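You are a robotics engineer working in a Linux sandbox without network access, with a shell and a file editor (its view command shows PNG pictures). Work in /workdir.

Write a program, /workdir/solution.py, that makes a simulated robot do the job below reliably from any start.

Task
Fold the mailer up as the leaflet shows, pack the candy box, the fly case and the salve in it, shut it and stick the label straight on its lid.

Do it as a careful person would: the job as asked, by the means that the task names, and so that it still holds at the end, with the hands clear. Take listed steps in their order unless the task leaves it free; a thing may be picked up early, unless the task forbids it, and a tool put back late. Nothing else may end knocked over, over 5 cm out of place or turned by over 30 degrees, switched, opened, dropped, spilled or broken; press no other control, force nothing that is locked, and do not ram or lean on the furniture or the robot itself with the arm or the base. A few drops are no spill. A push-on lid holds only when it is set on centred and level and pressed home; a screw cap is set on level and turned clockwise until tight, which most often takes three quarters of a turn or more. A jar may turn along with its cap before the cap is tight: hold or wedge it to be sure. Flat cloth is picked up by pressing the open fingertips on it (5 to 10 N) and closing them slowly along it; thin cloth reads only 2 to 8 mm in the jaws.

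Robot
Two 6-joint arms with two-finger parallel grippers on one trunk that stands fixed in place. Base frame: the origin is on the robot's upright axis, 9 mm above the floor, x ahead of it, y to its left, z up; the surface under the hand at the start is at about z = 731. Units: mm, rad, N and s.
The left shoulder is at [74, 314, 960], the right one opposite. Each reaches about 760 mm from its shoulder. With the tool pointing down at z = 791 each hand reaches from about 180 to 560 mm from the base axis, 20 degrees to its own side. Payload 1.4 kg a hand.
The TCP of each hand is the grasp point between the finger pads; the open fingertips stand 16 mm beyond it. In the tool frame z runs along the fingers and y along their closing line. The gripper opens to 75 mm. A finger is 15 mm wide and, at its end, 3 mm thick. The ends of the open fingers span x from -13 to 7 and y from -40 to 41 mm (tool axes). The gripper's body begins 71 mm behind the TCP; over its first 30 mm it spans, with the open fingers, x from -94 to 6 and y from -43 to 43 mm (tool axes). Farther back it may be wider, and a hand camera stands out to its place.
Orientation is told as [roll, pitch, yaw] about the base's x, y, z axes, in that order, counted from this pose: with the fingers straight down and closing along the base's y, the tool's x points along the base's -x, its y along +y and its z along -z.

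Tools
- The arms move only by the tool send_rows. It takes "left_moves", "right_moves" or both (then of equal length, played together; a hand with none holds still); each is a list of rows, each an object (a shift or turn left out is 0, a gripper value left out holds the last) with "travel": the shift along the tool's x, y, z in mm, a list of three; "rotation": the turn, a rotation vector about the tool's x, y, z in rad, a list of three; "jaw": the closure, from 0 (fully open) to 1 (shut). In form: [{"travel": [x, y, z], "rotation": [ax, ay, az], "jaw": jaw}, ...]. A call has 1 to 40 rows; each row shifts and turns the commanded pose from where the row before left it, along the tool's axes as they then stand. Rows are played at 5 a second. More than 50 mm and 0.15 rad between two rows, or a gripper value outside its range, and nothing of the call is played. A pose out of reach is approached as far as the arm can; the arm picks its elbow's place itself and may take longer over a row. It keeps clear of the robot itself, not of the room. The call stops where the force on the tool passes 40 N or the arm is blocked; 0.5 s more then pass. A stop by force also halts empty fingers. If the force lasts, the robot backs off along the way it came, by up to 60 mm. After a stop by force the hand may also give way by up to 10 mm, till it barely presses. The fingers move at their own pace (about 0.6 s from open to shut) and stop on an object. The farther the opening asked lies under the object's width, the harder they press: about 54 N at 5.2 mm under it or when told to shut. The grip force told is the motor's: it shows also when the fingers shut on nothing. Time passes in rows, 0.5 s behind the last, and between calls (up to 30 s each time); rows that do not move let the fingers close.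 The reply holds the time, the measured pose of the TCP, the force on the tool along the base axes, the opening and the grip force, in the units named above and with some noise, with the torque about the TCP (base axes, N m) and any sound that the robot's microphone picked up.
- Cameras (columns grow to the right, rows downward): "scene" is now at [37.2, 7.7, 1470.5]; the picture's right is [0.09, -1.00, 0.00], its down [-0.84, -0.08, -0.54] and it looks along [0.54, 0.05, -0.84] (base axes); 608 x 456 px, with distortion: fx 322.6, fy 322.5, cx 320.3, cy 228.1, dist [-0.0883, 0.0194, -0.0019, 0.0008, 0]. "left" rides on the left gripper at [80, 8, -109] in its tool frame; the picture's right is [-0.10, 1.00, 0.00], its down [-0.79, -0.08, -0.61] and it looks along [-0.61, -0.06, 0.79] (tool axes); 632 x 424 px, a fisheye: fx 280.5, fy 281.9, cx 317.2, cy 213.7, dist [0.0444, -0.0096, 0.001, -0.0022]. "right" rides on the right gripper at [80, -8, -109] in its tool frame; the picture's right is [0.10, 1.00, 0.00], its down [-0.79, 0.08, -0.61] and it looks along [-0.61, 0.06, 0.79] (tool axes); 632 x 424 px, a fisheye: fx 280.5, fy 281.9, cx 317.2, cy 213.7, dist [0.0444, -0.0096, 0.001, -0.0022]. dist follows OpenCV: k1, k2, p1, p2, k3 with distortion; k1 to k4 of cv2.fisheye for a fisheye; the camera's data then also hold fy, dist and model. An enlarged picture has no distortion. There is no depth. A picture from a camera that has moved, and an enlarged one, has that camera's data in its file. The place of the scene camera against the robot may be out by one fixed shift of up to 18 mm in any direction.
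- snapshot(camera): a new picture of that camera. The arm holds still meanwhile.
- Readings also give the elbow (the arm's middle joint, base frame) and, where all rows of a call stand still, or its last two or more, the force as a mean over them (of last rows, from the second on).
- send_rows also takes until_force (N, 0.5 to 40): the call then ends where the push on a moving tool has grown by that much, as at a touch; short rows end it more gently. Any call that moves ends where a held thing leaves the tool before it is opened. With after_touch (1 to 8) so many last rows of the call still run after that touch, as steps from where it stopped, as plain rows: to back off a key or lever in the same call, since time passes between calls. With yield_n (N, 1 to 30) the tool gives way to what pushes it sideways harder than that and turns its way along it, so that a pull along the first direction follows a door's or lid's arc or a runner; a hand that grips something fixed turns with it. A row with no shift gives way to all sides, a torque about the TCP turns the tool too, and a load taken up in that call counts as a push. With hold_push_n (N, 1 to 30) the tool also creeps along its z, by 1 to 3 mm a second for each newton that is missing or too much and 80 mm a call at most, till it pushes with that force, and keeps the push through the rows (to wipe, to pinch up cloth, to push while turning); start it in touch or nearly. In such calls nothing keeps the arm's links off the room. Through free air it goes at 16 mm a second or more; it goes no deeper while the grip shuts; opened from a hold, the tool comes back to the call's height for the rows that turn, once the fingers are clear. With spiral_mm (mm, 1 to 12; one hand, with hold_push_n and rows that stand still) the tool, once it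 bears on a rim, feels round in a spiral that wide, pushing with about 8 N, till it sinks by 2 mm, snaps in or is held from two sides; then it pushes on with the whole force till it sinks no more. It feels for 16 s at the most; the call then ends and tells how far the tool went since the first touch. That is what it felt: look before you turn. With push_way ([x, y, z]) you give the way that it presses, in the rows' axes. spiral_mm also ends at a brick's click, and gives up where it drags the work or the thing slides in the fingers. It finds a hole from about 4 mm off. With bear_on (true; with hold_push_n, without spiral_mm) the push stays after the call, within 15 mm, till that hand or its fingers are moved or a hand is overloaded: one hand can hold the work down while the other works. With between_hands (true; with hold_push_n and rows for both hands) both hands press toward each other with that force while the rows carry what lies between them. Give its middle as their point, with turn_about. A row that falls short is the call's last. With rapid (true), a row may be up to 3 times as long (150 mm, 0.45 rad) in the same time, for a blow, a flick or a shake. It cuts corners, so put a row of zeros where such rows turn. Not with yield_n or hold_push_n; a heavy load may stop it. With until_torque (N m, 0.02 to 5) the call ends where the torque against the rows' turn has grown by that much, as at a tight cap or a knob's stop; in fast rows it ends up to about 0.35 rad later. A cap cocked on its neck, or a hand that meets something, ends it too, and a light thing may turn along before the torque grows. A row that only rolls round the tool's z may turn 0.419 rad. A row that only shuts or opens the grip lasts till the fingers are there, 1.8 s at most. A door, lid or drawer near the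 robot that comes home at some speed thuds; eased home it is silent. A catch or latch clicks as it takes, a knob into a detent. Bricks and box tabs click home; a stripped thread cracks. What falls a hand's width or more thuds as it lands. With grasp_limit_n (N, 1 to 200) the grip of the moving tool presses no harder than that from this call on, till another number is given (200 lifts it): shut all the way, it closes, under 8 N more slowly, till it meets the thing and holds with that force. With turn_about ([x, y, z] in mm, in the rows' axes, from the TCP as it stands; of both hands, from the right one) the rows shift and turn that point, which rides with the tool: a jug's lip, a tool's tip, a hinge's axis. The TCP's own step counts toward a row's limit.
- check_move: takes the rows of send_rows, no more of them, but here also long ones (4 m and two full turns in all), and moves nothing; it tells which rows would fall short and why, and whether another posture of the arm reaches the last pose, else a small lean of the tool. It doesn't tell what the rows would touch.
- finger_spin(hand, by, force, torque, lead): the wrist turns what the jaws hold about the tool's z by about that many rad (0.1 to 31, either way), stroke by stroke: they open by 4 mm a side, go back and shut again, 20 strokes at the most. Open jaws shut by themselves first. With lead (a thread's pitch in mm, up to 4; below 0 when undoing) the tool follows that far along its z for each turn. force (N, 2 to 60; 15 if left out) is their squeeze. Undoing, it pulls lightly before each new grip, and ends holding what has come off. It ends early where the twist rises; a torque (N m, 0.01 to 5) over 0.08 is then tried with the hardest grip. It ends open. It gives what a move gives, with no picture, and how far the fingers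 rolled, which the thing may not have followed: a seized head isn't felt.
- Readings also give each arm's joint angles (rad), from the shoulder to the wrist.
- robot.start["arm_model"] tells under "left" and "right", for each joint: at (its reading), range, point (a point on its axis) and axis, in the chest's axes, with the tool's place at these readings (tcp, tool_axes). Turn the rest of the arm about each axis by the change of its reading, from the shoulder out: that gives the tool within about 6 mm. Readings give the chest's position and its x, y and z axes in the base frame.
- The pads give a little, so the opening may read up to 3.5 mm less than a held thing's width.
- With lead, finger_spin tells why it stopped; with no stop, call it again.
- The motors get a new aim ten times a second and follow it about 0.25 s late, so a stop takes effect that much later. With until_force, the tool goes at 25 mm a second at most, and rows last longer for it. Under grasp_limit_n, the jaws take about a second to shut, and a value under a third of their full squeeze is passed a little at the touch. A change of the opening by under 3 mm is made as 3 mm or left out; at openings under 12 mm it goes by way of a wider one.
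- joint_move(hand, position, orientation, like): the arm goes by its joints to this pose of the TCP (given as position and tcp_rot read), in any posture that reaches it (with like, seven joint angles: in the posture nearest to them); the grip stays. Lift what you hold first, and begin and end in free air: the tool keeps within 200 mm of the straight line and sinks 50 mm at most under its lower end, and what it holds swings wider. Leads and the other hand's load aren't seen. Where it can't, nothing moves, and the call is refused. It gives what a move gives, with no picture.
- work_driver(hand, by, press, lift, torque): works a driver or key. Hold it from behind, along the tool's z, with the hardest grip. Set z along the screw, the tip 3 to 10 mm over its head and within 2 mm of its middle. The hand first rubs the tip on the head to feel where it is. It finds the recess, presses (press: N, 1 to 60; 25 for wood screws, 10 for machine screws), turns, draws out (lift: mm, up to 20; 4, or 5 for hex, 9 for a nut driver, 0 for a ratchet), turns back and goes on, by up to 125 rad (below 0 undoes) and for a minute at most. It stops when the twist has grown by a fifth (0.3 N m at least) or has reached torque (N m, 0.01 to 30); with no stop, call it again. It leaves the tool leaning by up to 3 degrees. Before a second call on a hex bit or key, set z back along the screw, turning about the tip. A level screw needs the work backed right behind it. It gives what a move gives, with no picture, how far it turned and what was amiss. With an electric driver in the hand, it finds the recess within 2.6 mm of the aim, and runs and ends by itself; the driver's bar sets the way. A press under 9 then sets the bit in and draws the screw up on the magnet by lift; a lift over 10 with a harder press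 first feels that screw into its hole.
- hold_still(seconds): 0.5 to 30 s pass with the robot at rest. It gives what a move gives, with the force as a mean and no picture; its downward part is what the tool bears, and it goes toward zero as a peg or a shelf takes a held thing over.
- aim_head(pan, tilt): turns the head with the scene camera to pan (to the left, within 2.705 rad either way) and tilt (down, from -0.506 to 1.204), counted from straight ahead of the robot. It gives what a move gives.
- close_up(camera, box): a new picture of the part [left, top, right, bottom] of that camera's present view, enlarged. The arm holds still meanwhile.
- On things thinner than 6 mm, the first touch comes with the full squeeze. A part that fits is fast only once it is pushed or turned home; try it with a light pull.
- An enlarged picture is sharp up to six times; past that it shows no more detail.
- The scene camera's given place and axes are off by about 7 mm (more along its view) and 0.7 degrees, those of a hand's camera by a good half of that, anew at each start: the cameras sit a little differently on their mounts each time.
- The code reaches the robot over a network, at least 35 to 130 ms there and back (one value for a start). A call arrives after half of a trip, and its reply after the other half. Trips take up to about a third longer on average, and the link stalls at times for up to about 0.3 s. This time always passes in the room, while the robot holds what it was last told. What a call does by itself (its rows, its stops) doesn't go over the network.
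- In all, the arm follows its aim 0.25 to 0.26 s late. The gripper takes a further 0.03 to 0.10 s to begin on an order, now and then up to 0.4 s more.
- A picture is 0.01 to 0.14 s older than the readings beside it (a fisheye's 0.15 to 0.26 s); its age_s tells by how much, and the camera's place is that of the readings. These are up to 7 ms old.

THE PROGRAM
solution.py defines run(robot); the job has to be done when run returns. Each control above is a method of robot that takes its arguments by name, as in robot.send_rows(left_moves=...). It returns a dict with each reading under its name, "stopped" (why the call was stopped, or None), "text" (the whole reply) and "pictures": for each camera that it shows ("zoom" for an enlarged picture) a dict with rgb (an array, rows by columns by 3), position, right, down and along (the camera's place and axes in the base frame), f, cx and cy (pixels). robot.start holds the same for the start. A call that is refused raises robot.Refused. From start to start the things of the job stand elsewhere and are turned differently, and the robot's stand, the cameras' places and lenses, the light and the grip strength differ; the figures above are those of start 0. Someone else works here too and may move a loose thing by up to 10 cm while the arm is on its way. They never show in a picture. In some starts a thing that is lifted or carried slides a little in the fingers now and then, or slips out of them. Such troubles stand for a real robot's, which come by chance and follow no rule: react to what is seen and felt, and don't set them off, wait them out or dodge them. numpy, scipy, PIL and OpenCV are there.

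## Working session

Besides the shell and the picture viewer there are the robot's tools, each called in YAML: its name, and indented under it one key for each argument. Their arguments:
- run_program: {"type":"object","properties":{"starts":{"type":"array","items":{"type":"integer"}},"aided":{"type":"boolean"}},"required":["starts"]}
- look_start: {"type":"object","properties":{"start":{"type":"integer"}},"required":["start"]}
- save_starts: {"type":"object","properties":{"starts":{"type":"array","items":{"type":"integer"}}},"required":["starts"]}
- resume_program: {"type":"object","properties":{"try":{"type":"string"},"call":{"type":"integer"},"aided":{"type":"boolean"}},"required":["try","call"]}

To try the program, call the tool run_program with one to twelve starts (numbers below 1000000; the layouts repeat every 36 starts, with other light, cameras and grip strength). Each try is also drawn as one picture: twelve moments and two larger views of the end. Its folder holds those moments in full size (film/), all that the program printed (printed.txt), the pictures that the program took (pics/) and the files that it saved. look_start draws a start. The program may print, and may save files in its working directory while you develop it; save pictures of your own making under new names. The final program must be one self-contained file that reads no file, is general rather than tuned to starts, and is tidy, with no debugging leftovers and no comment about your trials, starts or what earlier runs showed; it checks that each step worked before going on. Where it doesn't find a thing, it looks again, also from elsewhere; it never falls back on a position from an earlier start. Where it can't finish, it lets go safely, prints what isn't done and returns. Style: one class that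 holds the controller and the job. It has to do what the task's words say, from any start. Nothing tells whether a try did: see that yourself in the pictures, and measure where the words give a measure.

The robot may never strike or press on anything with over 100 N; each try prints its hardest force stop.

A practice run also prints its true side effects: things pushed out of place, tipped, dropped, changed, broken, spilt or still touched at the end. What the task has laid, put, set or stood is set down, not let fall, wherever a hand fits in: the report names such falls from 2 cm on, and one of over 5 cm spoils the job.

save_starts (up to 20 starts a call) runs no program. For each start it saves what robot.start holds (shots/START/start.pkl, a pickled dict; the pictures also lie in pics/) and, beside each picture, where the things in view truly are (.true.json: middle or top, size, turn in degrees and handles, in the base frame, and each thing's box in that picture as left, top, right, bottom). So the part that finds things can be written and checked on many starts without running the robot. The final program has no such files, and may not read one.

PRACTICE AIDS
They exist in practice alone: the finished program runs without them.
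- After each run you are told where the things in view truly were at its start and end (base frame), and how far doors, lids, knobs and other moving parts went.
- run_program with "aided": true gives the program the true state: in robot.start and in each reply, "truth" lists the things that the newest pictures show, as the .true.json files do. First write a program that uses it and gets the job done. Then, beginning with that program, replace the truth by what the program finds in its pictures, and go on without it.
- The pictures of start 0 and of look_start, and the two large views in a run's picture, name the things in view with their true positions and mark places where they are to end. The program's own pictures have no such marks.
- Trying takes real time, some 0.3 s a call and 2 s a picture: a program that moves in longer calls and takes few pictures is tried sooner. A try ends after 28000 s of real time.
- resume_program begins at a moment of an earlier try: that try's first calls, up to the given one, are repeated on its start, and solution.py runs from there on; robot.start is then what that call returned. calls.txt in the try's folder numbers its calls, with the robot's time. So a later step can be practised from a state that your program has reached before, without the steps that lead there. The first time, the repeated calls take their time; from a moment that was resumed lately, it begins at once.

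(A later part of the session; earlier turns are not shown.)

```bash
cd /workdir && cat c4.py
```

```text
    # Making room

    def drawbacks(self, places, needs):
        """How badly each of these frames of the mailer suits work with these needs."""
        room, least, angle = needs
        balls = np.array([np.c_[put(T, room[:, :3]), room[:, 3]] for T in places])
        centres = np.array([T[:3, 3] for T in places])
        stretch = np.max([np.linalg.norm((centres - self.arm[h]["point"][0])[:, :2], axis=1) for h in HANDS], 0)
        return shortfall([25 - self.clearance(balls, mailer=False), 105 - put(inv(self.table), centres)[:, 0],
                          *0.3 * (least - centres[:, :2]).T, 0.2 * (stretch - 500),
                          [abs(heading(T) - angle) for T in places]])

    def best_place(self, needs):
        places = [frame([x, y, self.box[2, 3]], turn(UP, needs[2] + a))
                  for x in range(380, 485, 8) for y in range(-200, 241, 8) for a in (-12, -6, 0, 6)]
        return places[np.argmin(self.drawbacks(places, needs))]

    def slide(self, goal):
        """One stroke of two fingertips that takes the flat blank toward a frame."""
        def merit(hand, track, tilt):
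            room = min(15, *(self.room(hand, self.pose(hand, p, tilt)) for p in track[::2]))
            overhang = max(25 - self.inset(put(self.work, track * [1, SIDE[hand], 1])).min(), 0)
            return track[:, 1].min() + 5 * room - 10 * overhang - 10 * SLIDE_TILTS.index(tilt)

        def feasible(hand, track, tilt):
            pulls = 7 * unit(np.diff(track, axis=0) + 1e-6) * [1, SIDE[hand], 1]
            path = [self.pose(hand, p, tilt) for p in (track[0] + 110 * UP, *track)]
            return self.reaches(hand, path, np.vstack([np.zeros((2, 3)), pulls]) - 3 * UP)
        start = put(self.box, MIDDLE)
        shift, angle = put(goal, MIDDLE) - start, np.clip(heading(inv(self.box) @ goal), -45, 45)
        places = [frame(t * shift) @ about(start, UP, t * angle) @ self.box for t in (0, 0.1, 0.4, 0.7, 1)]
        self.work = frame(start + shift / 2 + 1.5 * UP)
        tracks, tilts = {}, {}
        for h in HANDS:
            ways = np.stack([put(inv(self.work) @ T, SPOTS) for T in places], 1) * [1, SIDE[h], 1]
            rated = [(merit(h, way, tilt), way, tilt) for way in ways if way[:, 1].mean() > 60 for tilt in SLIDE_TILTS]
            rated.sort(key=lambda choice: -choice[0])
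            good = [choice[1:] for choice in rated if choice[0] > rated[0][0] - 80]
            tracks[h], tilts[h] = next((choice for choice in good if feasible(h, *choice)), good[0])
            self.note('stroke', h, [c[1] is tracks[h] and c[2] == tilts[h] for c in rated].index(True), len(good), tilts[h])
        self.rub(tracks, tilts)
        self.box = places[-1]

    def slide_to(self, goal, slack):
        """Stroke after stroke, till the blank is there or has twice failed to move."""
        idle = 0
        for _ in range(7):
            before = self.box
            if idle == 2 or apart(before, goal) < slack:
                return
            self.attempt({}, self.slide, goal)
            idle += apart(before, self.box) < 4

    def turning_spot(self):
        """The nearest place for the blank's middle at which it can turn right round."""
        start = put(self.box, MIDDLE)
        spots = start + np.mgrid[-120:121:10, -120:121:10, :1].reshape(3, -1).T
        gaps = self.clearance(np.c_[spots, np.full(len(spots), 230)][:, None], robot=False)
        lacks = [15 - gaps, 150 - put(inv(self.table), spots)[:, 0], 60 - self.inset(spots), 350 - spots[:, 0],
                 0.1 * np.linalg.norm(spots - start, axis=1)]
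        return spots[shortfall(lacks).argmin()]

    def place_blank(self):
        """Turn the blank where there is room for that, and slide it to where both hands can work on it."""
        goal = self.best_place(FOR_BLANK)
        route = [goal]
        if abs(heading(inv(self.box) @ goal)) > 40:
            spot = self.turning_spot()
            route = [frame(spot, T[:3, :3]) @ inv(frame(MIDDLE)) for T in (self.box, goal)] + route
        middles = [T @ frame(MIDDLE) for T in [self.box] + route]
        swept = np.vstack([put(between(A, B, t), RIM[::4] - MIDDLE)
                           for A, B in zip(middles, middles[1:]) for t in steps(0, 1, 0.05)])
        for name in GOODS:
            for _ in range(3):
                thing = self.find(name)
                if np.abs(put(inv(thing), swept)[:, :2] / (np.array(PATCHES[name][0]) / 2 + 15)).max(1).min() > 1:
                    break
                self.attempt({}, self.drag, name, thing, swept)
        for stop in route:
            self.slide_to(stop, 18 if stop is goal else 35)
        if self.drawbacks([self.box], FOR_BLANK)[0] > self.drawbacks([goal], FOR_BLANK)[0] + 30:
            raise RuntimeError("the blank does not slide to its place")

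    def shift(self, goal):
        """Take the mailer by its finished left side and slide it to a frame."""
        grip, tilt = (-22, 90, 42), (0, 0, 38)
        self.come("left", [(-45, 120, 130), (-30, 90, 75), grip], tilt, jaw=36)
        self.go("left", grip, tilt, jaw=0, rest=4, grasp_limit_n=18)
        self.box = self.work = goal
        self.go("left", grip, tilt, speed=60)
        self.go("left", grip, tilt, jaw=30, rest=2, grasp_limit_n=200)

    def place_box(self, needs):
        goal = self.best_place(needs)
        for _ in range(2):
            if np.subtract(*self.drawbacks([self.box, goal], needs)) > 7:
                self.attempt({}, self.shift, goal)

    def drag(self, name, thing, taken):
        """Drag a thing with a fingertip to the nearest handy spot, clear of the others and of the taken points."""
        start = thing[:3, 3]
        others = [self.find(other)[:3, 3] for other in GOODS if other != name and other not in self.packed]
        shifts = np.mgrid[-240:241:20, -240:241:20, :1].reshape(3, -1).T
        shifts = shifts[np.linalg.norm(shifts, axis=1) > 25]
        spots, way = start + shifts, start + np.array([0.35, 0.7, 1])[:, None] * shifts[:, None]
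        lacks = [70 - self.inset(spots), put(inv(self.leaflet), spots)[:, 1] - 340,
                 0.3 * (np.abs(spots[:, 0] - 400) - 90), 80 - cKDTree(taken).query(spots)[0],
                 55 - self.clearance(np.dstack([way, 0 * way[..., 0]]), robot=False),
                 0.1 * np.linalg.norm(shifts, axis=1)]
        lacks += [0.5 * ((70, 70, 105) - np.linalg.norm(way - other, axis=2)).max(1) for other in others]
        shifts = shifts[shortfall(lacks).argsort()[:200]]
        shift = next((s for s in shifts if self.grip_on(name, frame(s) @ thing, 28) is not None), shifts[0])
        self.work = frame([*start[:2], self.box[2, 3] + 15.5])
        tilts = list(product((0, 50, 100, 140), (0, -20, 20), (0, -20, 20, 35)))
        paths = {tilt: [self.pose("left", p, tilt) for p in (110 * UP, -10 * UP, shift)] for tilt in tilts}
        tilts.sort(key=lambda tilt: np.abs(tilt).sum() / 50 - min(30, *(self.room("left", T) for T in paths[tilt][1:])))
        tilt = next((tilt for tilt in tilts if self.reaches("left", paths[tilt])), tilts[0])
        self.note('drag', name, start[:2], shift[:2], tilt)
        self.rub({"left": np.outer([0, 0.1, 0.6, 1], shift)}, {"left": tilt})

    # Packing

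    def grip_on(self, name, thing, margin):
        """The left hand's best grip across a thing that lies on the table, or None if there is no room for one."""
        foot = frame([*thing[:2, 3], self.box[2, 3] - 1.5], thing[:3, :3])
        grips = [foot @ frame(axes=turn(UP, a)) @ GRIP for a in range(0, 360, 30 if name == "salve" else 180)]
        twists = [abs(heading(G @ frame(axes=DOWN)) + 40) for G in grips]
        for grip in (grips[k] for k in np.argsort(twists) if twists[k] < 115):
            path = [frame(z * UP) @ grip for z in (80, 40, 0)]
            path = [between(self.goal["left"], path[0], t) for t in (0.25, 0.5, 0.75)] + path
            if all(self.room("left", pose) > margin for pose in path) and self.reaches("left", path):
                return grip
        return None

    def take(self, name, thing, grip):
        """Grip a thing on the table, after a last look from close by."""
        for _ in range(3):
            self.move({"left": frame(80 * UP) @ grip}, 200, {"left": 75}, rest=1)
            seen = self.patch_near(self.hand_view("left"), name, thing[:3, 3], 160)
            before = thing
            if seen is not None:
                thing = frame(seen[:3, 3], (thing if name == "salve" else seen)[:3, :3])
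            self.note('hand sees', name, seen is not None, (thing - before)[:2, 3], round(heading(thing) - heading(before)))
            grip = self.grip_on(name, thing, 7)
            if grip is None:
                raise RuntimeError(f"there is no room to grip the {name}")
            if np.linalg.norm((thing - before)[:3, 3]) < 15:
                break
        self.move({"left": frame(25 * UP) @ grip}, 120, {"left": GOODS[name][0] + 24})
        self.settle("left")
        self.move({"left": grip}, 50)
        self.move({}, jaw={"left": 0}, rest=4, grasp_limit_n=12)
        return grip

    def pack(self, name, thing, grip):
        """Carry a thing round the lid's wing and set it down in the mailer, or else back where it lay."""
        def over(x, y, z):
            return self.box @ frame((x, y, z + 0.13 * width), turn(UP, -90) @ turn([1, 0, 0], 15)) @ GRIP

        def ease(stop):
            return min(25, *(self.room("left", between(way[-1], stop, t)) for t in steps(0, 1, 0.3)))

        def carry(*path):
            if abs(self.opening("left") - width) > 8:
                raise RuntimeError(f"the {name} is not in the jaws")
            self.move({"left": list(path)}, 150)
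            way.extend(path)
        width, (x, y, z) = GOODS[name]
        way = [self.take(name, thing, grip)]
        try:
            carry(frame(45 * UP) @ way[0])
            carry(max((over(-35, out, 45) for out in (230, 270, 310, 350)), key=ease))
            self.survey({})
            carry(over(-25, 165, 85), over(x - 22, y, 80), over(x - 4, y, z + 20))
            self.settle("left")
            self.move({"left": over(x, y, z)}, 40, push={"left": -UP})
            if self.tool("left")[2, 3] > self.goal["left"][2, 3] + 14:
                raise RuntimeError(f"the {name} does not go down into the mailer")
        except RuntimeError:
            if self.opening("left") > 8:
                self.move({"left": way[::-1]}, 100)
            raise
        self.move({}, jaw={"left": width + 12}, rest=3, grasp_limit_n=200)
        self.move({"left": [over(x - 18, y, z + 70), over(x - 50, y + 60, z + 120)]}, 150)

    def pack_all(self):
        self.packing = True
        for name, (_, place) in GOODS.items():
            for count in range(1, 9):
                self.place_box(FOR_RIGHT)
                thing = self.find(name)
                grip = self.grip_on(name, thing, 15)
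                if grip is None or count % 3 == 0:
                    self.attempt({}, self.drag, name, thing, put(self.box, RIM[RIM_PANEL == 0]))
                    continue
                self.attempt({}, self.pack, name, thing, grip)
                seen = self.patch_near(self.look(self.box[:3, 3], 90), name, self.box[:3, 3], 100, place[2] + 1.5, 20)
                if seen is not None and np.all(np.abs(put(inv(self.box), seen[:3, 3])[:2]) < (30, 60)):
                    self.packed.append(name)
                    break
            else:
                raise RuntimeError(f"the {name} does not get into the mailer")
        self.packing = False

    # Shutting

    def clamp(self, hand):
        """Hold the mailer down by a side."""
        self.come(hand, [(-40, 150, 120), (-30, 92, 75), (-18, 90, 43)], CLAMP_TILT, jaw=40)
        self.go(hand, (-18, 90, 43), CLAMP_TILT, jaw=0, rest=4, grasp_limit_n=18)
        self.go(hand, (-18, 90, 43), CLAMP_TILT, push=-14 * UP)

    def unclamp(self, hand):
        self.go(hand, (-18, 90, 43), CLAMP_TILT)
        self.go(hand, (-18, 90, 43), CLAMP_TILT, jaw=30, rest=2, grasp_limit_n=200)
        self.go(hand, [(-30, 92, 75), (-45, 170, 130)], [CLAMP_TILT, (0, 0, 30)])

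    def fold_wing(self, hand):
        def arc(e):
            c, s = np.cos(np.radians(e)), np.sin(np.radians(e))
            return np.array([55 - 35 * s + 5 * c, 82.2 + 35 * c + 8 * s, 108])

        def tilt(e):
            return 90, 50, np.interp(e, [0, 60], [5, 20])
        self.clamp(OTHER[hand])
        self.come(hand, [(20, 180, 150), (78, 160, 140), (75, 117, 108)], tilt(0))
        self.bend(hand, arc, [0, 20, 40, 60], tilt, 1, 6)
        self.bend(hand, arc, [75, 90, 105, 125, 145, 160], tilt, 3, 8)
        self.wait(6)
        self.go(hand, [(15, 55, 110), (-6, 80, 112), (-10, 150, 150)], tilt(150))
        self.unclamp(OTHER[hand])

    def fold_tuck(self):
        """Pinch the tuck flap's right end; bearing down on the mailer, fold first the flap and then the lid with it.

        A lid that is too far down for the flap to go in is first raised again, while the left hand holds the mailer."""
        def grip(lid, tuck, out=0.0):
            folded = about([53, 0, 58], [0, -1, 0], lid) @ about([53, 0, 158], [0, -1, 0], tuck)
            upright = self.pose("right", (53, 54 + out, 202), (90, 87 - 0.2 * out, 0), CORNER)
            return self.box @ folded @ inv(self.box) @ upright
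        lid, tuck = self.folds["lid"] + self.folds["back"] - 90, self.folds["tuck"]
        self.move({"right": [grip(t * lid, t * tuck, 70) for t in (0, 0.5, 1)]}, 220, {"right": 44})
        self.move({"right": grip(lid, tuck)}, 80)
        self.settle("right")
        self.move({}, jaw={"right": 0}, rest=3)
        with suppress(RuntimeError):
            if lid > 30:
                self.come("left", [(-50, 150, 130), (-36, 90, 70)], (70, 45, 30), CORNER)
                self.go("left", (-36, 89, 60), (70, 45, 30), CORNER, 30, -7 * UP)
                angles = steps(lid, -5)
                pulls = [3.5 * turn([0, -1, 0], a)[:, 0] for a in angles]
                self.move({"right": [grip(a, tuck) for a in angles]}, 60, push={"right": pulls}, rest=25)
                lid = 0
            path = [grip(lid, tuck)] + [grip(0, t) for t in steps(tuck, 114)]
            self.move({"right": path}, 80, push={"right": -6 * UP}, rest=12)
            self.withdraw("left")
            path = [grip(a, 102 - a) for a in (10, 22, 34)]
            self.move({"right": path}, 80, push={"right": np.outer([-4.5, -3.5, -2.8], UP)})
        self.move({"right": grip(18, 62)}, 80)
        self.move({}, jaw={"right": 30}, rest=2)
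        self.move({"right": grip(18, 60, 70)}, 100)

    def steer_tuck(self):
        """One fingertip on the lid and one on the tuck flap steer the flap in; the right hand backs the mailer."""
        back = (90, 52, 0)

        def fork(a, t, push, backing=0.0, up=0.0, speed=70):
            lid = about([52, 0, 58], [0, -1, 0], a)
            near = put(lid @ about([52, 0, 157.5], [0, -1, 0], t), (54, 12, 197.5))
            ahead, _, rise = (put(lid, (54, 12, 138)) - near) * (1, 1, 2**0.5)
            jaw = np.hypot(ahead, rise)
            near_tip = 7, -jaw / 2, TIP
            pose = self.pose("left", near + up * UP, (90 + np.degrees(np.arctan2(rise, ahead)), 45, 0), near_tip)
            self.move({"left": pose}, speed, {"left": jaw}, {"left": push, "right": (-backing, 0, 0)})
            return near[0] - self.tip("left", near_tip)[0]
        lid, tuck = self.folds["lid"] + self.folds["back"] - 90, self.folds["tuck"]
        self.come("right", [(20, 170, 150), (70, 130, 130), (72, 108, 92)], back)
        self.go("left", (-40, 110, 220), (60, 35, 10), speed=220)
        fork(lid, tuck, 0 * UP, up=25, speed=120)
        self.settle("left")
        for a, t, push in ((lid + 3, tuck, (0, 0, -0.5)), (36, 68, (0, 0, -1.5)), (47, 75, (1, 0, -2))):
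            fork(max(a, lid), max(t, tuck), push)
        if self.tool("left")[2, 3] > self.goal["left"][2, 3] + 30:
            raise RuntimeError("the lid does not come down")
        self.go("right", [(70, 16, 84), (68, -8, 42)], back)
        self.go("right", (60, -8, 42), back, speed=30)
        force = 1.8
        for a, t in ((50, 87), (50, 98), (51, 108), (54, 112), (66, 110)):
            lag = fork(a, t, (force, 0, -2), max(0, force - 1.2)) + max(self.tip("right")[0] - 62, 0)
            force = np.clip(force + 0.8 * lag / sum(self.give(h, (1, 0, 0)) for h in HANDS), 0, 5)
        self.move({"left": self.pose("left", (-20, -10, 78), (105, 45, 0), FAR_TIP),
                   "right": self.pose("right", (75, 16, 72), back)}, 60, {"left": 44}, {"left": -4 * UP})
        self.go("right", [(65, 50, 110), (30, 190, 140)], back)

    def shut_lid(self):
        tilt = (85, 35, 0)
        if self.folds["lid"] < 64:
            self.steer_tuck()
        else:
            self.come("left", [(-30, 60, 170), (-25, 0, 115)], tilt, FAR_TIP, 44)
        self.go("left", (-28, 0, 60), tilt, FAR_TIP, 40, -8 * UP)
        self.wait(10 if self.tip("left", FAR_TIP)[2] < 68 else 0.5)
        self.go("left", [(-28, 0, 68), (-70, 20, 110), (-70, 200, 140)], tilt, FAR_TIP)

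    def check_lid(self):
        """To the head, a lid that stands ajar looks much like a shut one; so look across it from the side."""
        self.go("left", (-30, 170, 150), (85, 35, 0), speed=220, jaw=75, rest=1)
        pic = self.hand_view("left")
        self.withdraw()
        above = put(pic["T"] @ self.box, [(x, -90, 86) for x in range(-35, -9, 5)])
        self.note('above', sample(greenness(pic), project(pic, above)).mean())
        if sample(greenness(pic), project(pic, above)).mean() > 0.12:
            self.folds.update(AJAR)

    def shut(self):
        for _ in range(4):
            if self.folds["lid"] < 25:
                for hand, needs in zip(HANDS, (FOR_LEFT, FOR_RIGHT)):
                    if self.folds[hand + " wing"] < 82:
                        self.place_box(needs)
                        self.achieve(hand + " wing", 82, {hand + " wing": 95}, self.fold_wing, hand)
                self.place_box(FOR_TUCK)
                self.achieve("tuck", 37, {"tuck": 60, "lid": 14}, self.fold_tuck)
            elif 42 < self.folds["lid"] < 64:
                self.attempt({"tuck": 60, "lid": 25}, self.fold_tuck)
            self.attempt(SHUT, self.shut_lid)
            if self.folds["lid"] > 64:
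                self.check_lid()
            if self.folds["lid"] > 84:
                return
        raise RuntimeError("the lid does not shut")

    # The label

    @staticmethod
    def label_grip(side, swing, label, forth=0.0, up=0.0, ahead=55):
        """The right hand's pinch on the near end of a label: its camera to one side, its fingers swung to the left."""
        spot = frame((-22 - swing / 11, -swing / 6, 0), turn(UP, swing))
        return label @ spot @ frame([forth, 0, up], lean(90 * side, 0, ahead)) @ frame([2, 0, -TIP])

    def plan_label(self):
        """The side and swing of a pinch that the wrist can make at both ends, and the mailer's turn that it needs."""
        def ease(side, swing, angle):
            grip = partial(self.label_grip, side, swing)
            lid = self.box @ frame(axes=turn(UP, angle - 3)) @ frame(LABEL_PLACE)
            peel = [grip(self.feeder, *place) for place in ((-33, 7), (0, 6), (20, 85))]
            room = min(12, *(self.room("right", pose) for pose in [*peel, grip(lid, 6, 35)]))
            path = [grip(self.feeder, -30, 70), *peel, grip(lid, 0, 85, 70)]
            in_reach = room > -15 and self.reaches("right", [frame([-5, 0, -8]) @ pose for pose in path])
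            if room > 0 and not in_reach and not angle: self.note('not in reach', side, swing, round(room))
            return room + 15 * in_reach + side / 2 - swing / 8 - angle / 3
        return max(product((1, -1), range(0, 76, 15), (0, 10, 20, 30)), key=lambda choice: ease(*choice))

    def turn_box(self, angle):
        """Turn the shut mailer with a fingertip on each side."""
        self.work = self.box @ frame(60 * UP)
        tracks = {h: np.array([turn(UP, t * angle * SIDE[h]) @ (0, 80, 0) for t in (0, 0.1, 0.5, 1)]) for h in HANDS}
        self.rub(tracks, dict.fromkeys(HANDS, SLIDE_TILTS[0]))
        self.box = self.box @ frame(axes=turn(UP, angle))

    def stick_label(self, side, swing):
        """Peel the label off its feeder, after a last look from close by, and lay it on the lid."""
        grip = partial(self.label_grip, side, swing)
        self.move({"right": grip(self.feeder, -30, 70)}, 200, {"right": 30}, rest=1)
        seen = find_patch(self.hand_view("right"), "label", frame(self.feeder[:3, 3]), (160, 160), by_size=True)
        self.note('hand sees label', None if seen is None else (put(inv(self.feeder), seen[:3, 3]), round(heading(inv(self.feeder) @ seen), 1)))
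        label = self.feeder if seen is None else seen
        if np.linalg.norm((label - self.feeder)[:3, 3]) > 30:
            raise RuntimeError("the feeder has been moved")
        self.move({"right": grip(label, -33, 3 + swing / 25)}, 120)
        self.settle("right")
        self.move({"right": grip(label, 0, 1.5 + swing / 25)}, 50)
        self.settle("right")
        self.move({"right": grip(label, 0, 5)}, 50)
        with suppress(RuntimeError):
            self.move({}, jaw={"right": 0}, rest=3)
        self.move({"right": [grip(label, *peel) for peel in ((0, 6), (4, 20), (17, 43), (22, 85))]}, 30, {"right": 0})
        self.anchor()
        self.lay_label(side, swing)

    def lay_label(self, side, swing):
        """Lay the pinched label on the lid from its far end on, and let go once the other hand has pinned it."""
        def sloping(slope, ahead, more=0.0):
            length = put(inv(grip(np.eye(4), 0, 0, 90)), (37.5, 30, 0))[2] - TIP + 4
            c, s = np.cos(np.radians(slope)), np.sin(np.radians(slope))
            return grip(target, length * (1 - c) - 4, length * s + more, ahead)
        grip = partial(self.label_grip, side, swing)
        self.work = self.box @ frame(LABEL_PLACE)
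        self.move({"right": grip(self.work, 0, 85, 70)}, 120, {"right": 0}, rest=2)
        held = self.tool("right") @ inv(grip(np.eye(4), 0, 0, 90 + LABEL_DROOP))
        pic = self.look(held[:3, 3], 70)
        slid = find_patch({**pic, "T": pic["T"] @ held}, "label", np.eye(4), (85, 85))
        self.note("held", None if slid is None else (slid[:2, 3], round(heading(slid), 1)))
        self.keep("held", held=held)  # DEV
        # A label that is pinched at a slant turns a little, both as the jaws tilt it and as it is laid down.
        slid = frame(axes=turn(UP, 5.5 * np.sin(np.radians(2 * swing)))) if slid is None else slid
        target = self.work @ frame(axes=turn(UP, -swing / 30)) @ inv(slid)
        self.move({"right": sloping(35, 55, 45)}, 120)
        self.go("left", (10, 80, 50), (90, 55, 5), speed=200, jaw=0)
        self.move({"right": sloping(35, 55, 8)}, 50)
        self.settle("right")
        self.move({"right": [sloping(*way) for way in ((35, 55), (25, 60), (14, 65), (5, 67))]}, 30)
        self.dab(15, 0)
        lower = frame([0, -10 * side, 0])
        self.move({"right": grip(target, -4, 5, 67) @ lower}, 30, {"right": 20}, rest=2)
        self.move({"right": [grip(target, -24, 4, 66) @ lower, grip(target, -42, 7, 62) @ lower]}, 20)
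        self.move({"right": grip(target, -40, 60)}, 120)
        self.go("left", [(15, 0, 8), (5, 60, 60)], DAB_TILT, CORNER)

    def dab(self, x, y):
        self.go("left", [(x, y + 5, 22), (x, y, 8)], DAB_TILT, CORNER, jaw=0)
        self.go("left", (x, y, -2), DAB_TILT, CORNER, 30, -6 * UP, rest=3)

    def smooth_label(self, label):
        self.work = frame(label[:3, 3], self.box[:3, :3])
        self.go("left", (0, 60, 70), DAB_TILT, CORNER, 220)
        for x, y in ((0, 0), (-27, 0), (-28, 20), (0, 21), (28, 20), (28, -20), (0, -21), (-28, -20)):
            self.dab(x, y)
            self.go("left", (x, y, 12), DAB_TILT, CORNER, 60)

    def label_on_lid(self):
        top = put(self.box, 60 * UP)
        return self.patch_near(self.look(top, 90), "label", top, 130, -13.5)

    def label(self):
        for count in range(6):
            self.feeder = self.find("label")
            side, swing, angle = self.plan_label()
            self.note('label by', str(side), swing, angle)
            if angle and count < 3:
                self.attempt(SHUT, self.turn_box, angle)
                continue
            self.attempt(SHUT, self.stick_label, side, swing)
            label, spot = self.label_on_lid(), self.feeder[:3, 3]
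            # A label that is neither on the lid nor on the feeder still clings to a finger.
            if label is None and self.patch_near(self.look(spot, 160), "label", spot, 160) is None:
                self.attempt(SHUT, self.lay_label, side, swing)
                label = self.label_on_lid()
            if label is not None:
                break
        else:
            raise RuntimeError("the label does not get onto the lid")
        skew = heading(inv(self.box) @ label)
        self.note("label", put(inv(self.box), label[:3, 3]), round(skew, 1))
        self.attempt(SHUT, self.smooth_label, label)
        self.achieve("lid", 84, SHUT, self.shut_lid)
        if abs(skew) > 8:
            raise RuntimeError("the label sticks askew")

    # The whole job

    def prepare(self):
        self.find_blank()
        self.find_room()
        for hand in HANDS:
            if not any(self.calibrate(hand) for _ in range(3)):
                raise RuntimeError(f"the {hand} hand's camera does not make out the blank")
        self.recentre()
        self.find_room()
        self.feeder = self.find("label")
        self.place_blank()

    def fold_up(self):
        self.fold_walls()
        self.fold_side("left")
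        self.place_box(FOR_EARS)
        self.fold_side("right")

    def do_job(self):
        stages = {"laying the blank ready": self.prepare, "folding it up": self.fold_up, "packing": self.pack_all,
                  "shutting the lid": self.shut, "sticking the label on": self.label}
        try:
            for name in list(stages):
                stages[name]()
                del stages[name]
        except Exception as trouble:
            print(f"Stopped, as {trouble}. Not done: {', '.join(stages)}.")
            with suppress(RuntimeError, self.robot.Refused):
                self.let_go()
        else:
            print("The mailer is folded, packed, shut and labelled.")


def run(robot):
    Packer(robot).do_job()
```

```bash
cd /workdir && cat c1.py
```

```text
# The job

# For each joint: how far friction leaves it behind (rad), and its motor's stiffness (N m for a rad).
FRICTION_LAG = np.array([4.5, 13, 9, 10, 8, 8]) / 1000
STIFFNESS = np.array([80, 80, 80, 10, 10, 10.0])
ELBOW_UP = np.array([0, 0.8, 1.4, 0.9, 1.5, 0])
# How large an arm's errors may be: those of its base, the joints' zeros, their sag, their play and the camera's mount.
ERROR_SPREAD = np.array([[20, 20, 20, .02, .02, .03], [.01, .02, .02, .04, .04, .08], [0, .001, .002, .006, .006, 0],
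                         [0, 0, 0, .004, .004, .002], [4, 4, 4, .01, .01, .01]])
PARK = {h: frame([240, SIDE[h] * 400, 1000], DOWN) for h in HANDS}
# Points at the fingers' ends, in the tool's frame.
END = (0, 0, TIP)
FLAT_END = (0, -3, TIP)
CORNER = (7, 0, TIP)
FAR_TIP = (7, 22, TIP)
FINGERTIPS = [[6.5, -39.3, TIP], [6.5, 39.3, TIP]]
# Views of the flat blank for a hand's camera: tilt and place.
VIEWS = [((0, 0, 0), (-50, 30, 170)), ((-35, 20, 10), (-60, 100, 130)), ((-10, 42, 0), (-60, 150, 125)),
         ((15, 35, 25), (-130, 80, 125)), ((20, 0, 30), (-160, 0, 125)), ((45, 10, 5), (-60, -20, 125)),
         ((60, -8, -8), (-10, 130, 125)), ((90, 28, 0), (-30, 170, 125)), ((90, 10, 30), (-110, 60, 125)),
         ((130, 25, 15), (-20, 90, 140))]
MIDDLE = (38.6, 0, 0)
# Small panels, on which a fingertip has the best hold of the flat blank.
SPOTS = np.array([(x, s * y, 0) for x, y in ((-78, 112), (0, 128), (78, 112), (165, 105)) for s in (1, -1)])
SLIDE_TILTS = [(50, 25, 12), (10, 22, 8), (90, 15, 20), (10, 10, 0), (-30, 10, 0), (120, 12, 12), (-45, 8, 20),
               (50, 20, -15), (10, 10, -15)]
FETCH_TILT = (45, 50, 18)
CLAMP_TILT = (0, 0, 50)
DAB_TILT = (90, 45, 5)
SHUT = {"lid": 90, "tuck": 90}
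AJAR = {"lid": 54, "tuck": 50}
LABEL_PLACE = (1.5, -20, 60)
LABEL_DROOP = 5
GRIP = frame([-4, 0, 3], turn([0, 1, 0], -10) @ DOWN) @ frame([-7, 0, -TIP])
# The roll of a side: the outer and the inner wall's angles, how far up the finger bears, the opening, the lean.
ROLL = [(60, 35, 38, 54, 15), (80, 45, 38, 62, 15), (92, 55, 40, 72, 15), (92, 80, 43, 72, 18), (92, 86, 44, 54, 18),
        (92, 100, 45, 54, 15), (92, 120, 46, 48, 10), (91, 135, 46, 40, 5), (90, 150, 46, 30, 0)]
# What each part of the work asks of the mailer's place: the room that card and hands take up round it (as balls),
# the least x and y for the arms' reach, and the best heading.
FOR_BLANK = (np.vstack([np.c_[RIM[::6], np.zeros(len(RIM[::6]))],
                        [(67, 269, 82, 20), (57, 301, 146, 20), (144, 215, 235, 13), (125, 268, 255, 13),
                         (85, 160, 55, 20), (-125, -190, 80, 25), (49, -155, 53, 20), (181, -181, 59, 13),
                         (249, -211, 89, 13), (97, -216, 114, 13), (-46, 270, 106, 20), (-216, 166, 74, 20)]]),
             (440, -20), 0)
FOR_RIGHT = (np.vstack([string((-110, -150, 10), (70, -190, 10), 25, 3),
                        [(0, -110, 0, 25), (55, 95, 0, 0), (65, 130, 120, 0), (16, 150, 111, 20), (101, -64, 103, 13),
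                         (136, -123, 237, 36), (-195, 100, 100, 20)]]), (435, 40), 8)
FOR_TUCK = (np.vstack([[(-115, -244, 112, 45), (-175, -247, 130, 45), (66, -151, 57, 20)], FOR_RIGHT[0][3:]]),
            (435, 40), 8)
FOR_EARS = (np.vstack([[(-40, -225, 10, 20), (40, -215, 10, 20), (40, -268, 82, 20), (-160, -215, 90, 20)],
                       FOR_RIGHT[0][:6]]), (420, 0), 8)
FOR_LEFT = (np.array([(102, 217, 194, 13), (65, 303, 149, 20), (63, 275, 128, 20), (80, 130, 110, 10),
                      (-60, -115, 95, 15), (55, 95, 0, 0), (55, -95, 0, 0), (-55, -95, 0, 0), (55, -130, 90, 0),
                      (-195, -100, 100, 20)]), (425, -20), 4)
# The things to pack: the width across the grip, and where each is to lie in the mailer.
GOODS = {"candy box": (48, (12, -26, 1.5)), "salve": (49, (12, 43, 1.5)), "fly case": (36, (10, 0, 18.5))}


def lean(yaw=0.0, left=0.0, ahead=0.0):
    """Tool axes: fingers down, turned by yaw, then swung to point to the left and ahead (degrees)."""
    return turn([1, 0, 0], left) @ turn([0, 1, 0], -ahead) @ turn(UP, yaw) @ DOWN


def heading(T):
    return float(np.degrees(np.arctan2(T[1, 0], T[0, 0])))


def apart(A, B):
    """The longest way that a point of the flat blank has to go from one frame to the other."""
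    return np.linalg.norm(put(A, RIM) - put(B, RIM), axis=1).max()


def shortfall(lacks):
    """One measure for several demands, each of which lacks so many mm (or is met, below zero)."""
    return np.linalg.norm(np.maximum(lacks, 0), axis=0)


def steps(a, b, step=15):
    return np.linspace(a, b, 2 + int(abs(b - a) / step))[1:]


def polar(hinge, angle, r, off=0.0):
    """(outward, up) of a point r along a flap at this angle, off behind its inner face."""
    c, s = np.cos(np.radians(angle)), np.sin(np.radians(angle))
    return hinge + r * c + off * s, 1.5 + r * s - off * c


def rolled(outer, angle, r, off=0.0):
    """A point r along a side's inner wall that stands at this angle on the raised outer wall, off behind it."""
    return np.array([0, *np.add(polar(93.3, outer, 62), polar(0, angle, r, off))]) - (0, 0, 3)


def row(start, end):
    step = inv(start) @ end
    return {"travel": step[:3, 3].tolist(), "rotation": rotvec(step).tolist()}


def rows_needed(start, end, travel, rotation):
    step = inv(start) @ end
    return 1 + int(max(np.linalg.norm(step[:3, 3]) / travel, np.linalg.norm(rotvec(step)) / rotation))


def pushing(arm, q, push):
    """The pose to command for an arm that is held at the motor angles q to push with this force."""
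    give = forward(arm, q)[1][:3].T @ push / 1000 / STIFFNESS
    return forward(arm, np.clip(q + give, *arm["range"].T))[0]


def setback(start, end, mm, rad):
    """The motion that takes a row's end back to where it fell short by so much."""
    step = inv(start) @ end
    whole = np.linalg.norm(step[:3, 3]) + 100 * np.linalg.norm(rotvec(step)) + 1e-6
    return between(end, start, min((mm + 100 * rad) / whole, 1)) @ inv(end)


def drawn_back(pose, distance):
    """The tool's frame, moved off half upward and half along the fingers, but never away from the robot."""
    x, y, z = UP - pose[:3, 2]
    return frame(distance * unit([min(x, 0), y, z])) @ pose


class Packer:
    """Leads the two soft arms and does the job with them. A step that cannot be done raises RuntimeError."""

    def __init__(self, robot):
        self.robot = robot
        self.state = robot.start
        self.arm = {h: arm_model(robot.start, h) for h in HANDS}
        self.sent = {h: self.reading(h) for h in HANDS}
        self.lag = dict.fromkeys(HANDS, FRICTION_LAG)
        self.stay()
        self.adrift = True
        self.clicks = 0
        self.level = self.box = self.work = np.eye(4)
        self.scene = self.table = self.leaflet = self.feeder = None
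        self.folds = dict.fromkeys(NAMES[1:], 0.0)
        self.locked = set()
        self.packing, self.packed = False, []

    # The arms

    def reading(self, hand):
        R = Rot.from_euler("xyz", self.state[hand + "_tcp_rot"]).as_matrix()
        return frame(self.state[hand + "_position"], R @ DOWN)

    def motors(self, hand):
        return inverse(self.arm[hand], self.reading(hand), np.array(self.state[hand + "_joint angles"])[JOINTS])[0]

    def tool(self, hand):
        push = -np.array(self.state[hand + "_wrist_force"]) * self.push[hand].any()
        return true_tool(self.arm[hand], self.motors(hand), push)

    def opening(self, hand):
        return self.state[hand + "_gripper_width"]

    def solve(self, hand, goal, q, push=None):
        """Motor angles that bring the real tool to goal, and the miss in mm."""
        arm = self.arm[hand]
        for _ in range(4):
            before = q
            q, miss = inverse(arm, goal @ inv(true_tool(arm, q, push)) @ forward(arm, q)[0], q)
            if np.abs(q - before).max() < 0.02:
                break
        return q, miss

    def reaches(self, hand, path, pushes=(0, 0, 0)):
        """Whether the robot would take the hand through these frames, pushing so, without falling short."""
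        q, aims = self.q[hand], [self.sent[hand]]
        for goal, push in zip(path, np.broadcast_to(pushes, (len(path), 3))):
            before, q = q, self.solve(hand, goal, q, push)[0]
            aims.append(pushing(self.arm[hand], q + self.lag[hand] * np.sign(q - before), push))
        reply = self.robot.check_move(**{hand + "_moves": list(map(row, aims, aims[1:]))})
        return "every row is in reach" in reply["text"]

    def move(self, paths, speed=150, jaw=None, push=None, rest=0, **options):
        """Lead the hands along their lists of frames, together. push: the forces (work frame) to end each leg with."""
        paths = {h: p if isinstance(p, list) else [p] for h, p in paths.items()}
        jaw, push = jaw or {}, push or {}
        legs = max([len(p) for p in paths.values()] + [1])
        for h in [*jaw, *push]:
            paths.setdefault(h, [self.goal[h]] * legs)
        forces = {h: np.broadcast_to(push.get(h, (0, 0, 0)), (legs, 3)) @ self.work[:3, :3].T for h in paths}
        plan = {h: [] for h in paths}
        for leg in range(legs):
            count = max(rows_needed(self.goal[h], paths[h][leg], speed / 5, min(0.13, speed / 400)) for h in paths)
            for h, path in paths.items():
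                first, force = self.goal[h], self.push[h]
                for t in np.arange(1, count + 1) / count:
                    self.goal[h] = between(first, path[leg], t)
                    self.push[h] = force + t * (forces[h][leg] - force)
                    q = self.solve(h, self.goal[h], self.q[h], self.push[h])[0]
                    self.way[h] = np.clip(self.way[h] + (q - self.q[h]) / 0.003, -1, 1)
                    self.trim[h] *= np.exp(-np.abs(q - self.q[h]) / 0.05)
                    self.q[h] = q
                    plan[h].append(self.aim(h))
        self.play(plan, jaw, rest, **options)

    def aim(self, hand):
        """The pose to command so that the motors come to self.q, against friction and the wanted push."""
        q = self.q[hand] + self.lag[hand] * self.way[hand] + self.trim[hand]
        return pushing(self.arm[hand], q, self.push[hand])

    def play(self, plan, jaw, rest=0, **options):
        """Send the rows that lead through the planned poses; go on after a slip or a row that falls a little short."""
        count = len(next(iter(plan.values()))) + rest
        poses = [{**self.sent, **{h: way[min(k, len(way) - 1)] for h, way in plan.items()}} for k in range(count)]
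        hands, breaks, lost = list(plan), 0, 0.0
        while poses:
            rows, trail = {h: [] for h in hands}, [(0, self.sent)]
            for index, aims in enumerate(poses):
                for left in range(max(rows_needed(self.sent[h], aims[h], 49, 0.148) for h in hands), 0, -1):
                    before, self.sent = self.sent, {h: between(self.sent[h], aims[h], 1 / left) for h in HANDS}
                    trail.append((index, self.sent))
                    for h in hands:
                        rows[h].append(row(before[h], self.sent[h]))
            for h, opening in jaw.items():
                rows[h][0]["jaw"] = float(np.clip(1 - opening / 75, 0, 1))
            try:
                self.state = self.robot.send_rows(**{h + "_moves": r[:40] for h, r in rows.items()}, **options)
            except self.robot.Refused as refusal:
                self.state = {**self.state, "stopped": str(refusal), "text": ""}
            self.clicks += "heard: click" in self.state["text"]
            stop = self.state["stopped"] or ""
            why = stop or "\n".join(re.findall(r".*out of reach.*", self.state["text"]))
            played = min(int(re.search(r"row (\d+)|$", why).group(1) or 40), len(trail) - 1)
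            index, self.sent = trail[played]
            # The robot goes on from where a row has fallen short, and so does the rest of this move.
            for h, mm, rad in re.findall(r"(left|right) hand .*short by ([\d.]+) mm and ([\d.]+)", why):
                shift = setback(trail[played - 1][1][h], self.sent[h], float(mm), float(rad))
                for aims in [self.sent, self.goal, *poses]:
                    aims[h] = shift @ aims[h]
                self.q[h] = self.solve(h, self.goal[h], self.q[h], self.push[h])[0]
                lost += float(mm)
            if stop:
                self.sent = {h: self.reading(h) for h in HANDS}
            if why:
                self.adrift, hands, breaks = True, HANDS, breaks + 1
                if breaks > 40 or lost > 45 or stop and "left the tool" not in stop:
                    self.stay()
                    raise RuntimeError("a move was cut short: " + why)
            poses = poses[index + (not stop):]

    def stay(self):
        """Drop what was planned, and go on from where the arms are."""
        self.q = {h: self.motors(h) for h in HANDS}
        self.goal = {h: true_tool(self.arm[h], self.q[h]) for h in HANDS}
        self.way, self.trim, self.push = ({h: np.zeros(n) for h in HANDS} for n in (6, 6, 3))

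    def settle(self, hand):
        """Take out what friction has left between the goal and the tool, in free air."""
        for _ in range(4):
            if np.linalg.norm(self.tool(hand)[:3, 3] - self.goal[hand][:3, 3]) < 1.2:
                return
            gap = self.q[hand] - self.motors(hand)
            back = (gap * self.way[hand] < 0) & (np.abs(gap) > 0.0015)
            self.trim[hand] = np.where(back, 0, self.trim[hand] + 0.8 * gap)
            self.way[hand] = np.where(back, 0.8 * np.sign(gap), self.way[hand])
            self.play({hand: [self.aim(hand)]}, {})

    def by_joints(self, hand, pose, q):
        """Let the robot take the arm to a commanded pose by its joints, in the posture nearest to q."""
        angles = Rot.from_matrix(pose[:3, :3] @ DOWN).as_euler("xyz")
        self.state = self.robot.joint_move(hand=hand, position=pose[:3, 3].tolist(), orientation=angles.tolist(),
                                           like=np.insert(q, 2, 0).tolist())
        self.sent[hand] = pose

    def anchor(self):
        """A stop leaves the commanded poses unknown; in free air, a move by the joints fixes them again."""
        for h in HANDS if self.adrift else ():
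            self.by_joints(h, self.aim(h), self.q[h])
        self.adrift = False

    def wait(self, seconds):
        self.state = self.robot.hold_still(seconds=seconds)
        self.clicks += "heard: click" in self.state["text"]

    def let_go(self):
        """Break off: open the jaws a little, and wide on the way up, as springy card would cling to them."""
        for _ in range(3):
            with suppress(RuntimeError):
                self.move({}, jaw={h: self.opening(h) + 25 for h in HANDS}, grasp_limit_n=200)
                self.move({h: frame(15 * UP) @ self.goal[h] for h in HANDS}, 20, dict.fromkeys(HANDS, 75), rest=3)
                self.withdraw()
                return
        for h in HANDS:
            self.by_joints(h, PARK[h], self.solve(h, PARK[h], ELBOW_UP)[0])
        self.stay()

    def way_home(self, hand):
        """Frames from the work up to the parking place: straight, or by the joints where the wrist would jam."""
        clear = drawn_back(self.goal[hand], max(self.box[2, 3] + 120 - self.goal[hand][2, 3], 20))
        way = [between(clear, PARK[hand], t) for t in steps(0, 1, 0.11)]
        first = q = self.solve(hand, clear, self.q[hand])[0]
        for pose in way:
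            q, miss = self.solve(hand, pose, q)
            if miss > 15:
                home = self.solve(hand, PARK[hand], ELBOW_UP)[0]
                way = [true_tool(self.arm[hand], first + t * (home - first)) for t in steps(0, 1, 0.11)]
                self.note('home by joints', hand, first)
                break
        return [frame(10 * UP) @ self.goal[hand], clear, *way]

    def withdraw(self, *hands):
        """Take the hands off the work and out of the head's view."""
        away = [h for h in hands or HANDS if not np.allclose(self.goal[h], PARK[h], atol=0.01)]
        if away:
            self.move({h: self.way_home(h) for h in away}, 220)

    def pose(self, hand, point, tilt=(0, 0, 0), tip=END):
        """The tool's frame with its point tip at a point of the work frame; tilt is yaw, inward and ahead.

        All three are written for the left hand and mirrored for the right."""
        s = SIDE[hand]
        return (self.work @ frame(np.multiply(point, [1, s, 1]), lean(-s * tilt[0], -s * tilt[1], tilt[2]))
                @ frame(np.multiply(tip, [-1, -s, -1])))

    def tip(self, hand, tip=END):
        """Where a point of the tool really is, in the terms of pose."""
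        mirror = [1, SIDE[hand], 1]
        return put(inv(self.work) @ self.tool(hand), np.multiply(tip, mirror)) * mirror

    def go(self, hand, points, tilt=(0, 0, 0), tip=END, speed=120, push=(0, 0, 0), jaw=None, rest=0, **options):
        """Lead one hand through these points, in the terms of pose."""
        points = np.atleast_2d(points)
        poses = [self.pose(hand, p, t, tip) for p, t in zip(points, np.broadcast_to(tilt, points.shape))]
        self.move({hand: poses}, speed, None if jaw is None else {hand: jaw},
                  {hand: np.multiply(push, [1, SIDE[hand], 1])}, rest, **options)

    def come(self, hand, points, tilt=(0, 0, 0), tip=END, jaw=0):
        """Come in fast to the first point, and more slowly through the others."""
        tilts = np.broadcast_to(tilt, np.shape(points))
        self.go(hand, points[0], tilts[0], tip, 220, jaw=jaw)
        self.go(hand, points[1:], tilts[1:], tip)

    def press(self, hand, x, y, tilt, force=20):
        """Come down on the card and pin it to the table with the fingertips."""
        above = (x, y, 0) + 110 * unit(UP - lean(0, -tilt[1], tilt[2])[:, 2])
        self.come(hand, [above, (x, y, 30), (x, y, 15)], tilt)
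        self.pin(hand, x, y, tilt, force)

    def pin(self, hand, x, y, tilt, force=20):
        pushes = np.outer([0, 4, force / 2, force], -UP)
        self.go(hand, [(x, y, z) for z in (5, 1.5, 1.5, 1.5)], tilt, speed=25, push=pushes)

    def hold(self, hand, force=17):
        self.press(hand, -8, 33, (0, 17, 22), force)

    def sweep(self, hand, place, angles, tilt, force=0.0, speed=70, rest=0):
        """Lead the fingertips through place(angle) at tilt(angle), pushing along their way."""
        ahead = np.sign(angles[-1] - angles[0])
        pushes = [force * unit(place(a + ahead) - place(a)) for a in angles]
        self.go(hand, [place(a) for a in angles], [tilt(a) for a in angles], END, speed, pushes, rest=rest)

    def give(self, hand, way):
        """How many mm a newton pushes the tool back along this way of the work frame."""
        way = self.work[:3, :3] @ np.multiply(way, [1, SIDE[hand], 1])
        lever = forward(self.arm[hand], self.q[hand])[1][:3].T @ way
        return float(np.sum(lever**2 / STIFFNESS)) / 1000

    def rub(self, tracks, tilts):
        """Set the fingertips on something that lies on the table, and draw it along their tracks of points."""
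        def poses(k, *heights):
            return {h: [self.pose(h, track[k] + z * UP, tilts[h]) for z in heights] for h, track in tracks.items()}
        forces, last = dict.fromkeys(tracks, 3.0), len(next(iter(tracks.values()))) - 1
        self.move(poses(0, 110, 14), 200, dict.fromkeys(tracks, 0))
        self.move(poses(0, 0), 25, push=dict.fromkeys(tracks, -3 * UP))
        for k in [*range(1, last + 1), last]:
            ways = {h: unit(track[k] - track[k - 1] + 1e-6) for h, track in tracks.items()}
            self.move(poses(k, 0), 60, push={h: forces[h] * ways[h] * [1, SIDE[h], 1] - 3 * UP for h in tracks})
            for h, track in tracks.items():
                forces[h] = np.clip(forces[h] + (track[k] - self.tip(h)) @ ways[h] / self.give(h, ways[h]), 0, 7)
        self.move(poses(last, 4, 60), 150)

    def bend(self, hand, place, angles, tilt, force=3.0, most=9.0, way=None):
        """Lead the fingertips through place(angle) step by step, pushing as hard as it takes to keep up."""
        least = 0.7 * force
        for angle in angles:
            along = unit(way(angle) if way else place(angle + 1) - place(angle))
            for _ in range(4):
                self.go(hand, place(angle), tilt(angle), END, 70, force * along)
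                lag, before = (place(angle) - self.tip(hand)) @ along, force
                force = np.clip(force + 0.8 * lag / self.give(hand, along), least, most)
                if lag < (3 if angle == angles[-1] else 5) or before == most:
                    break
```

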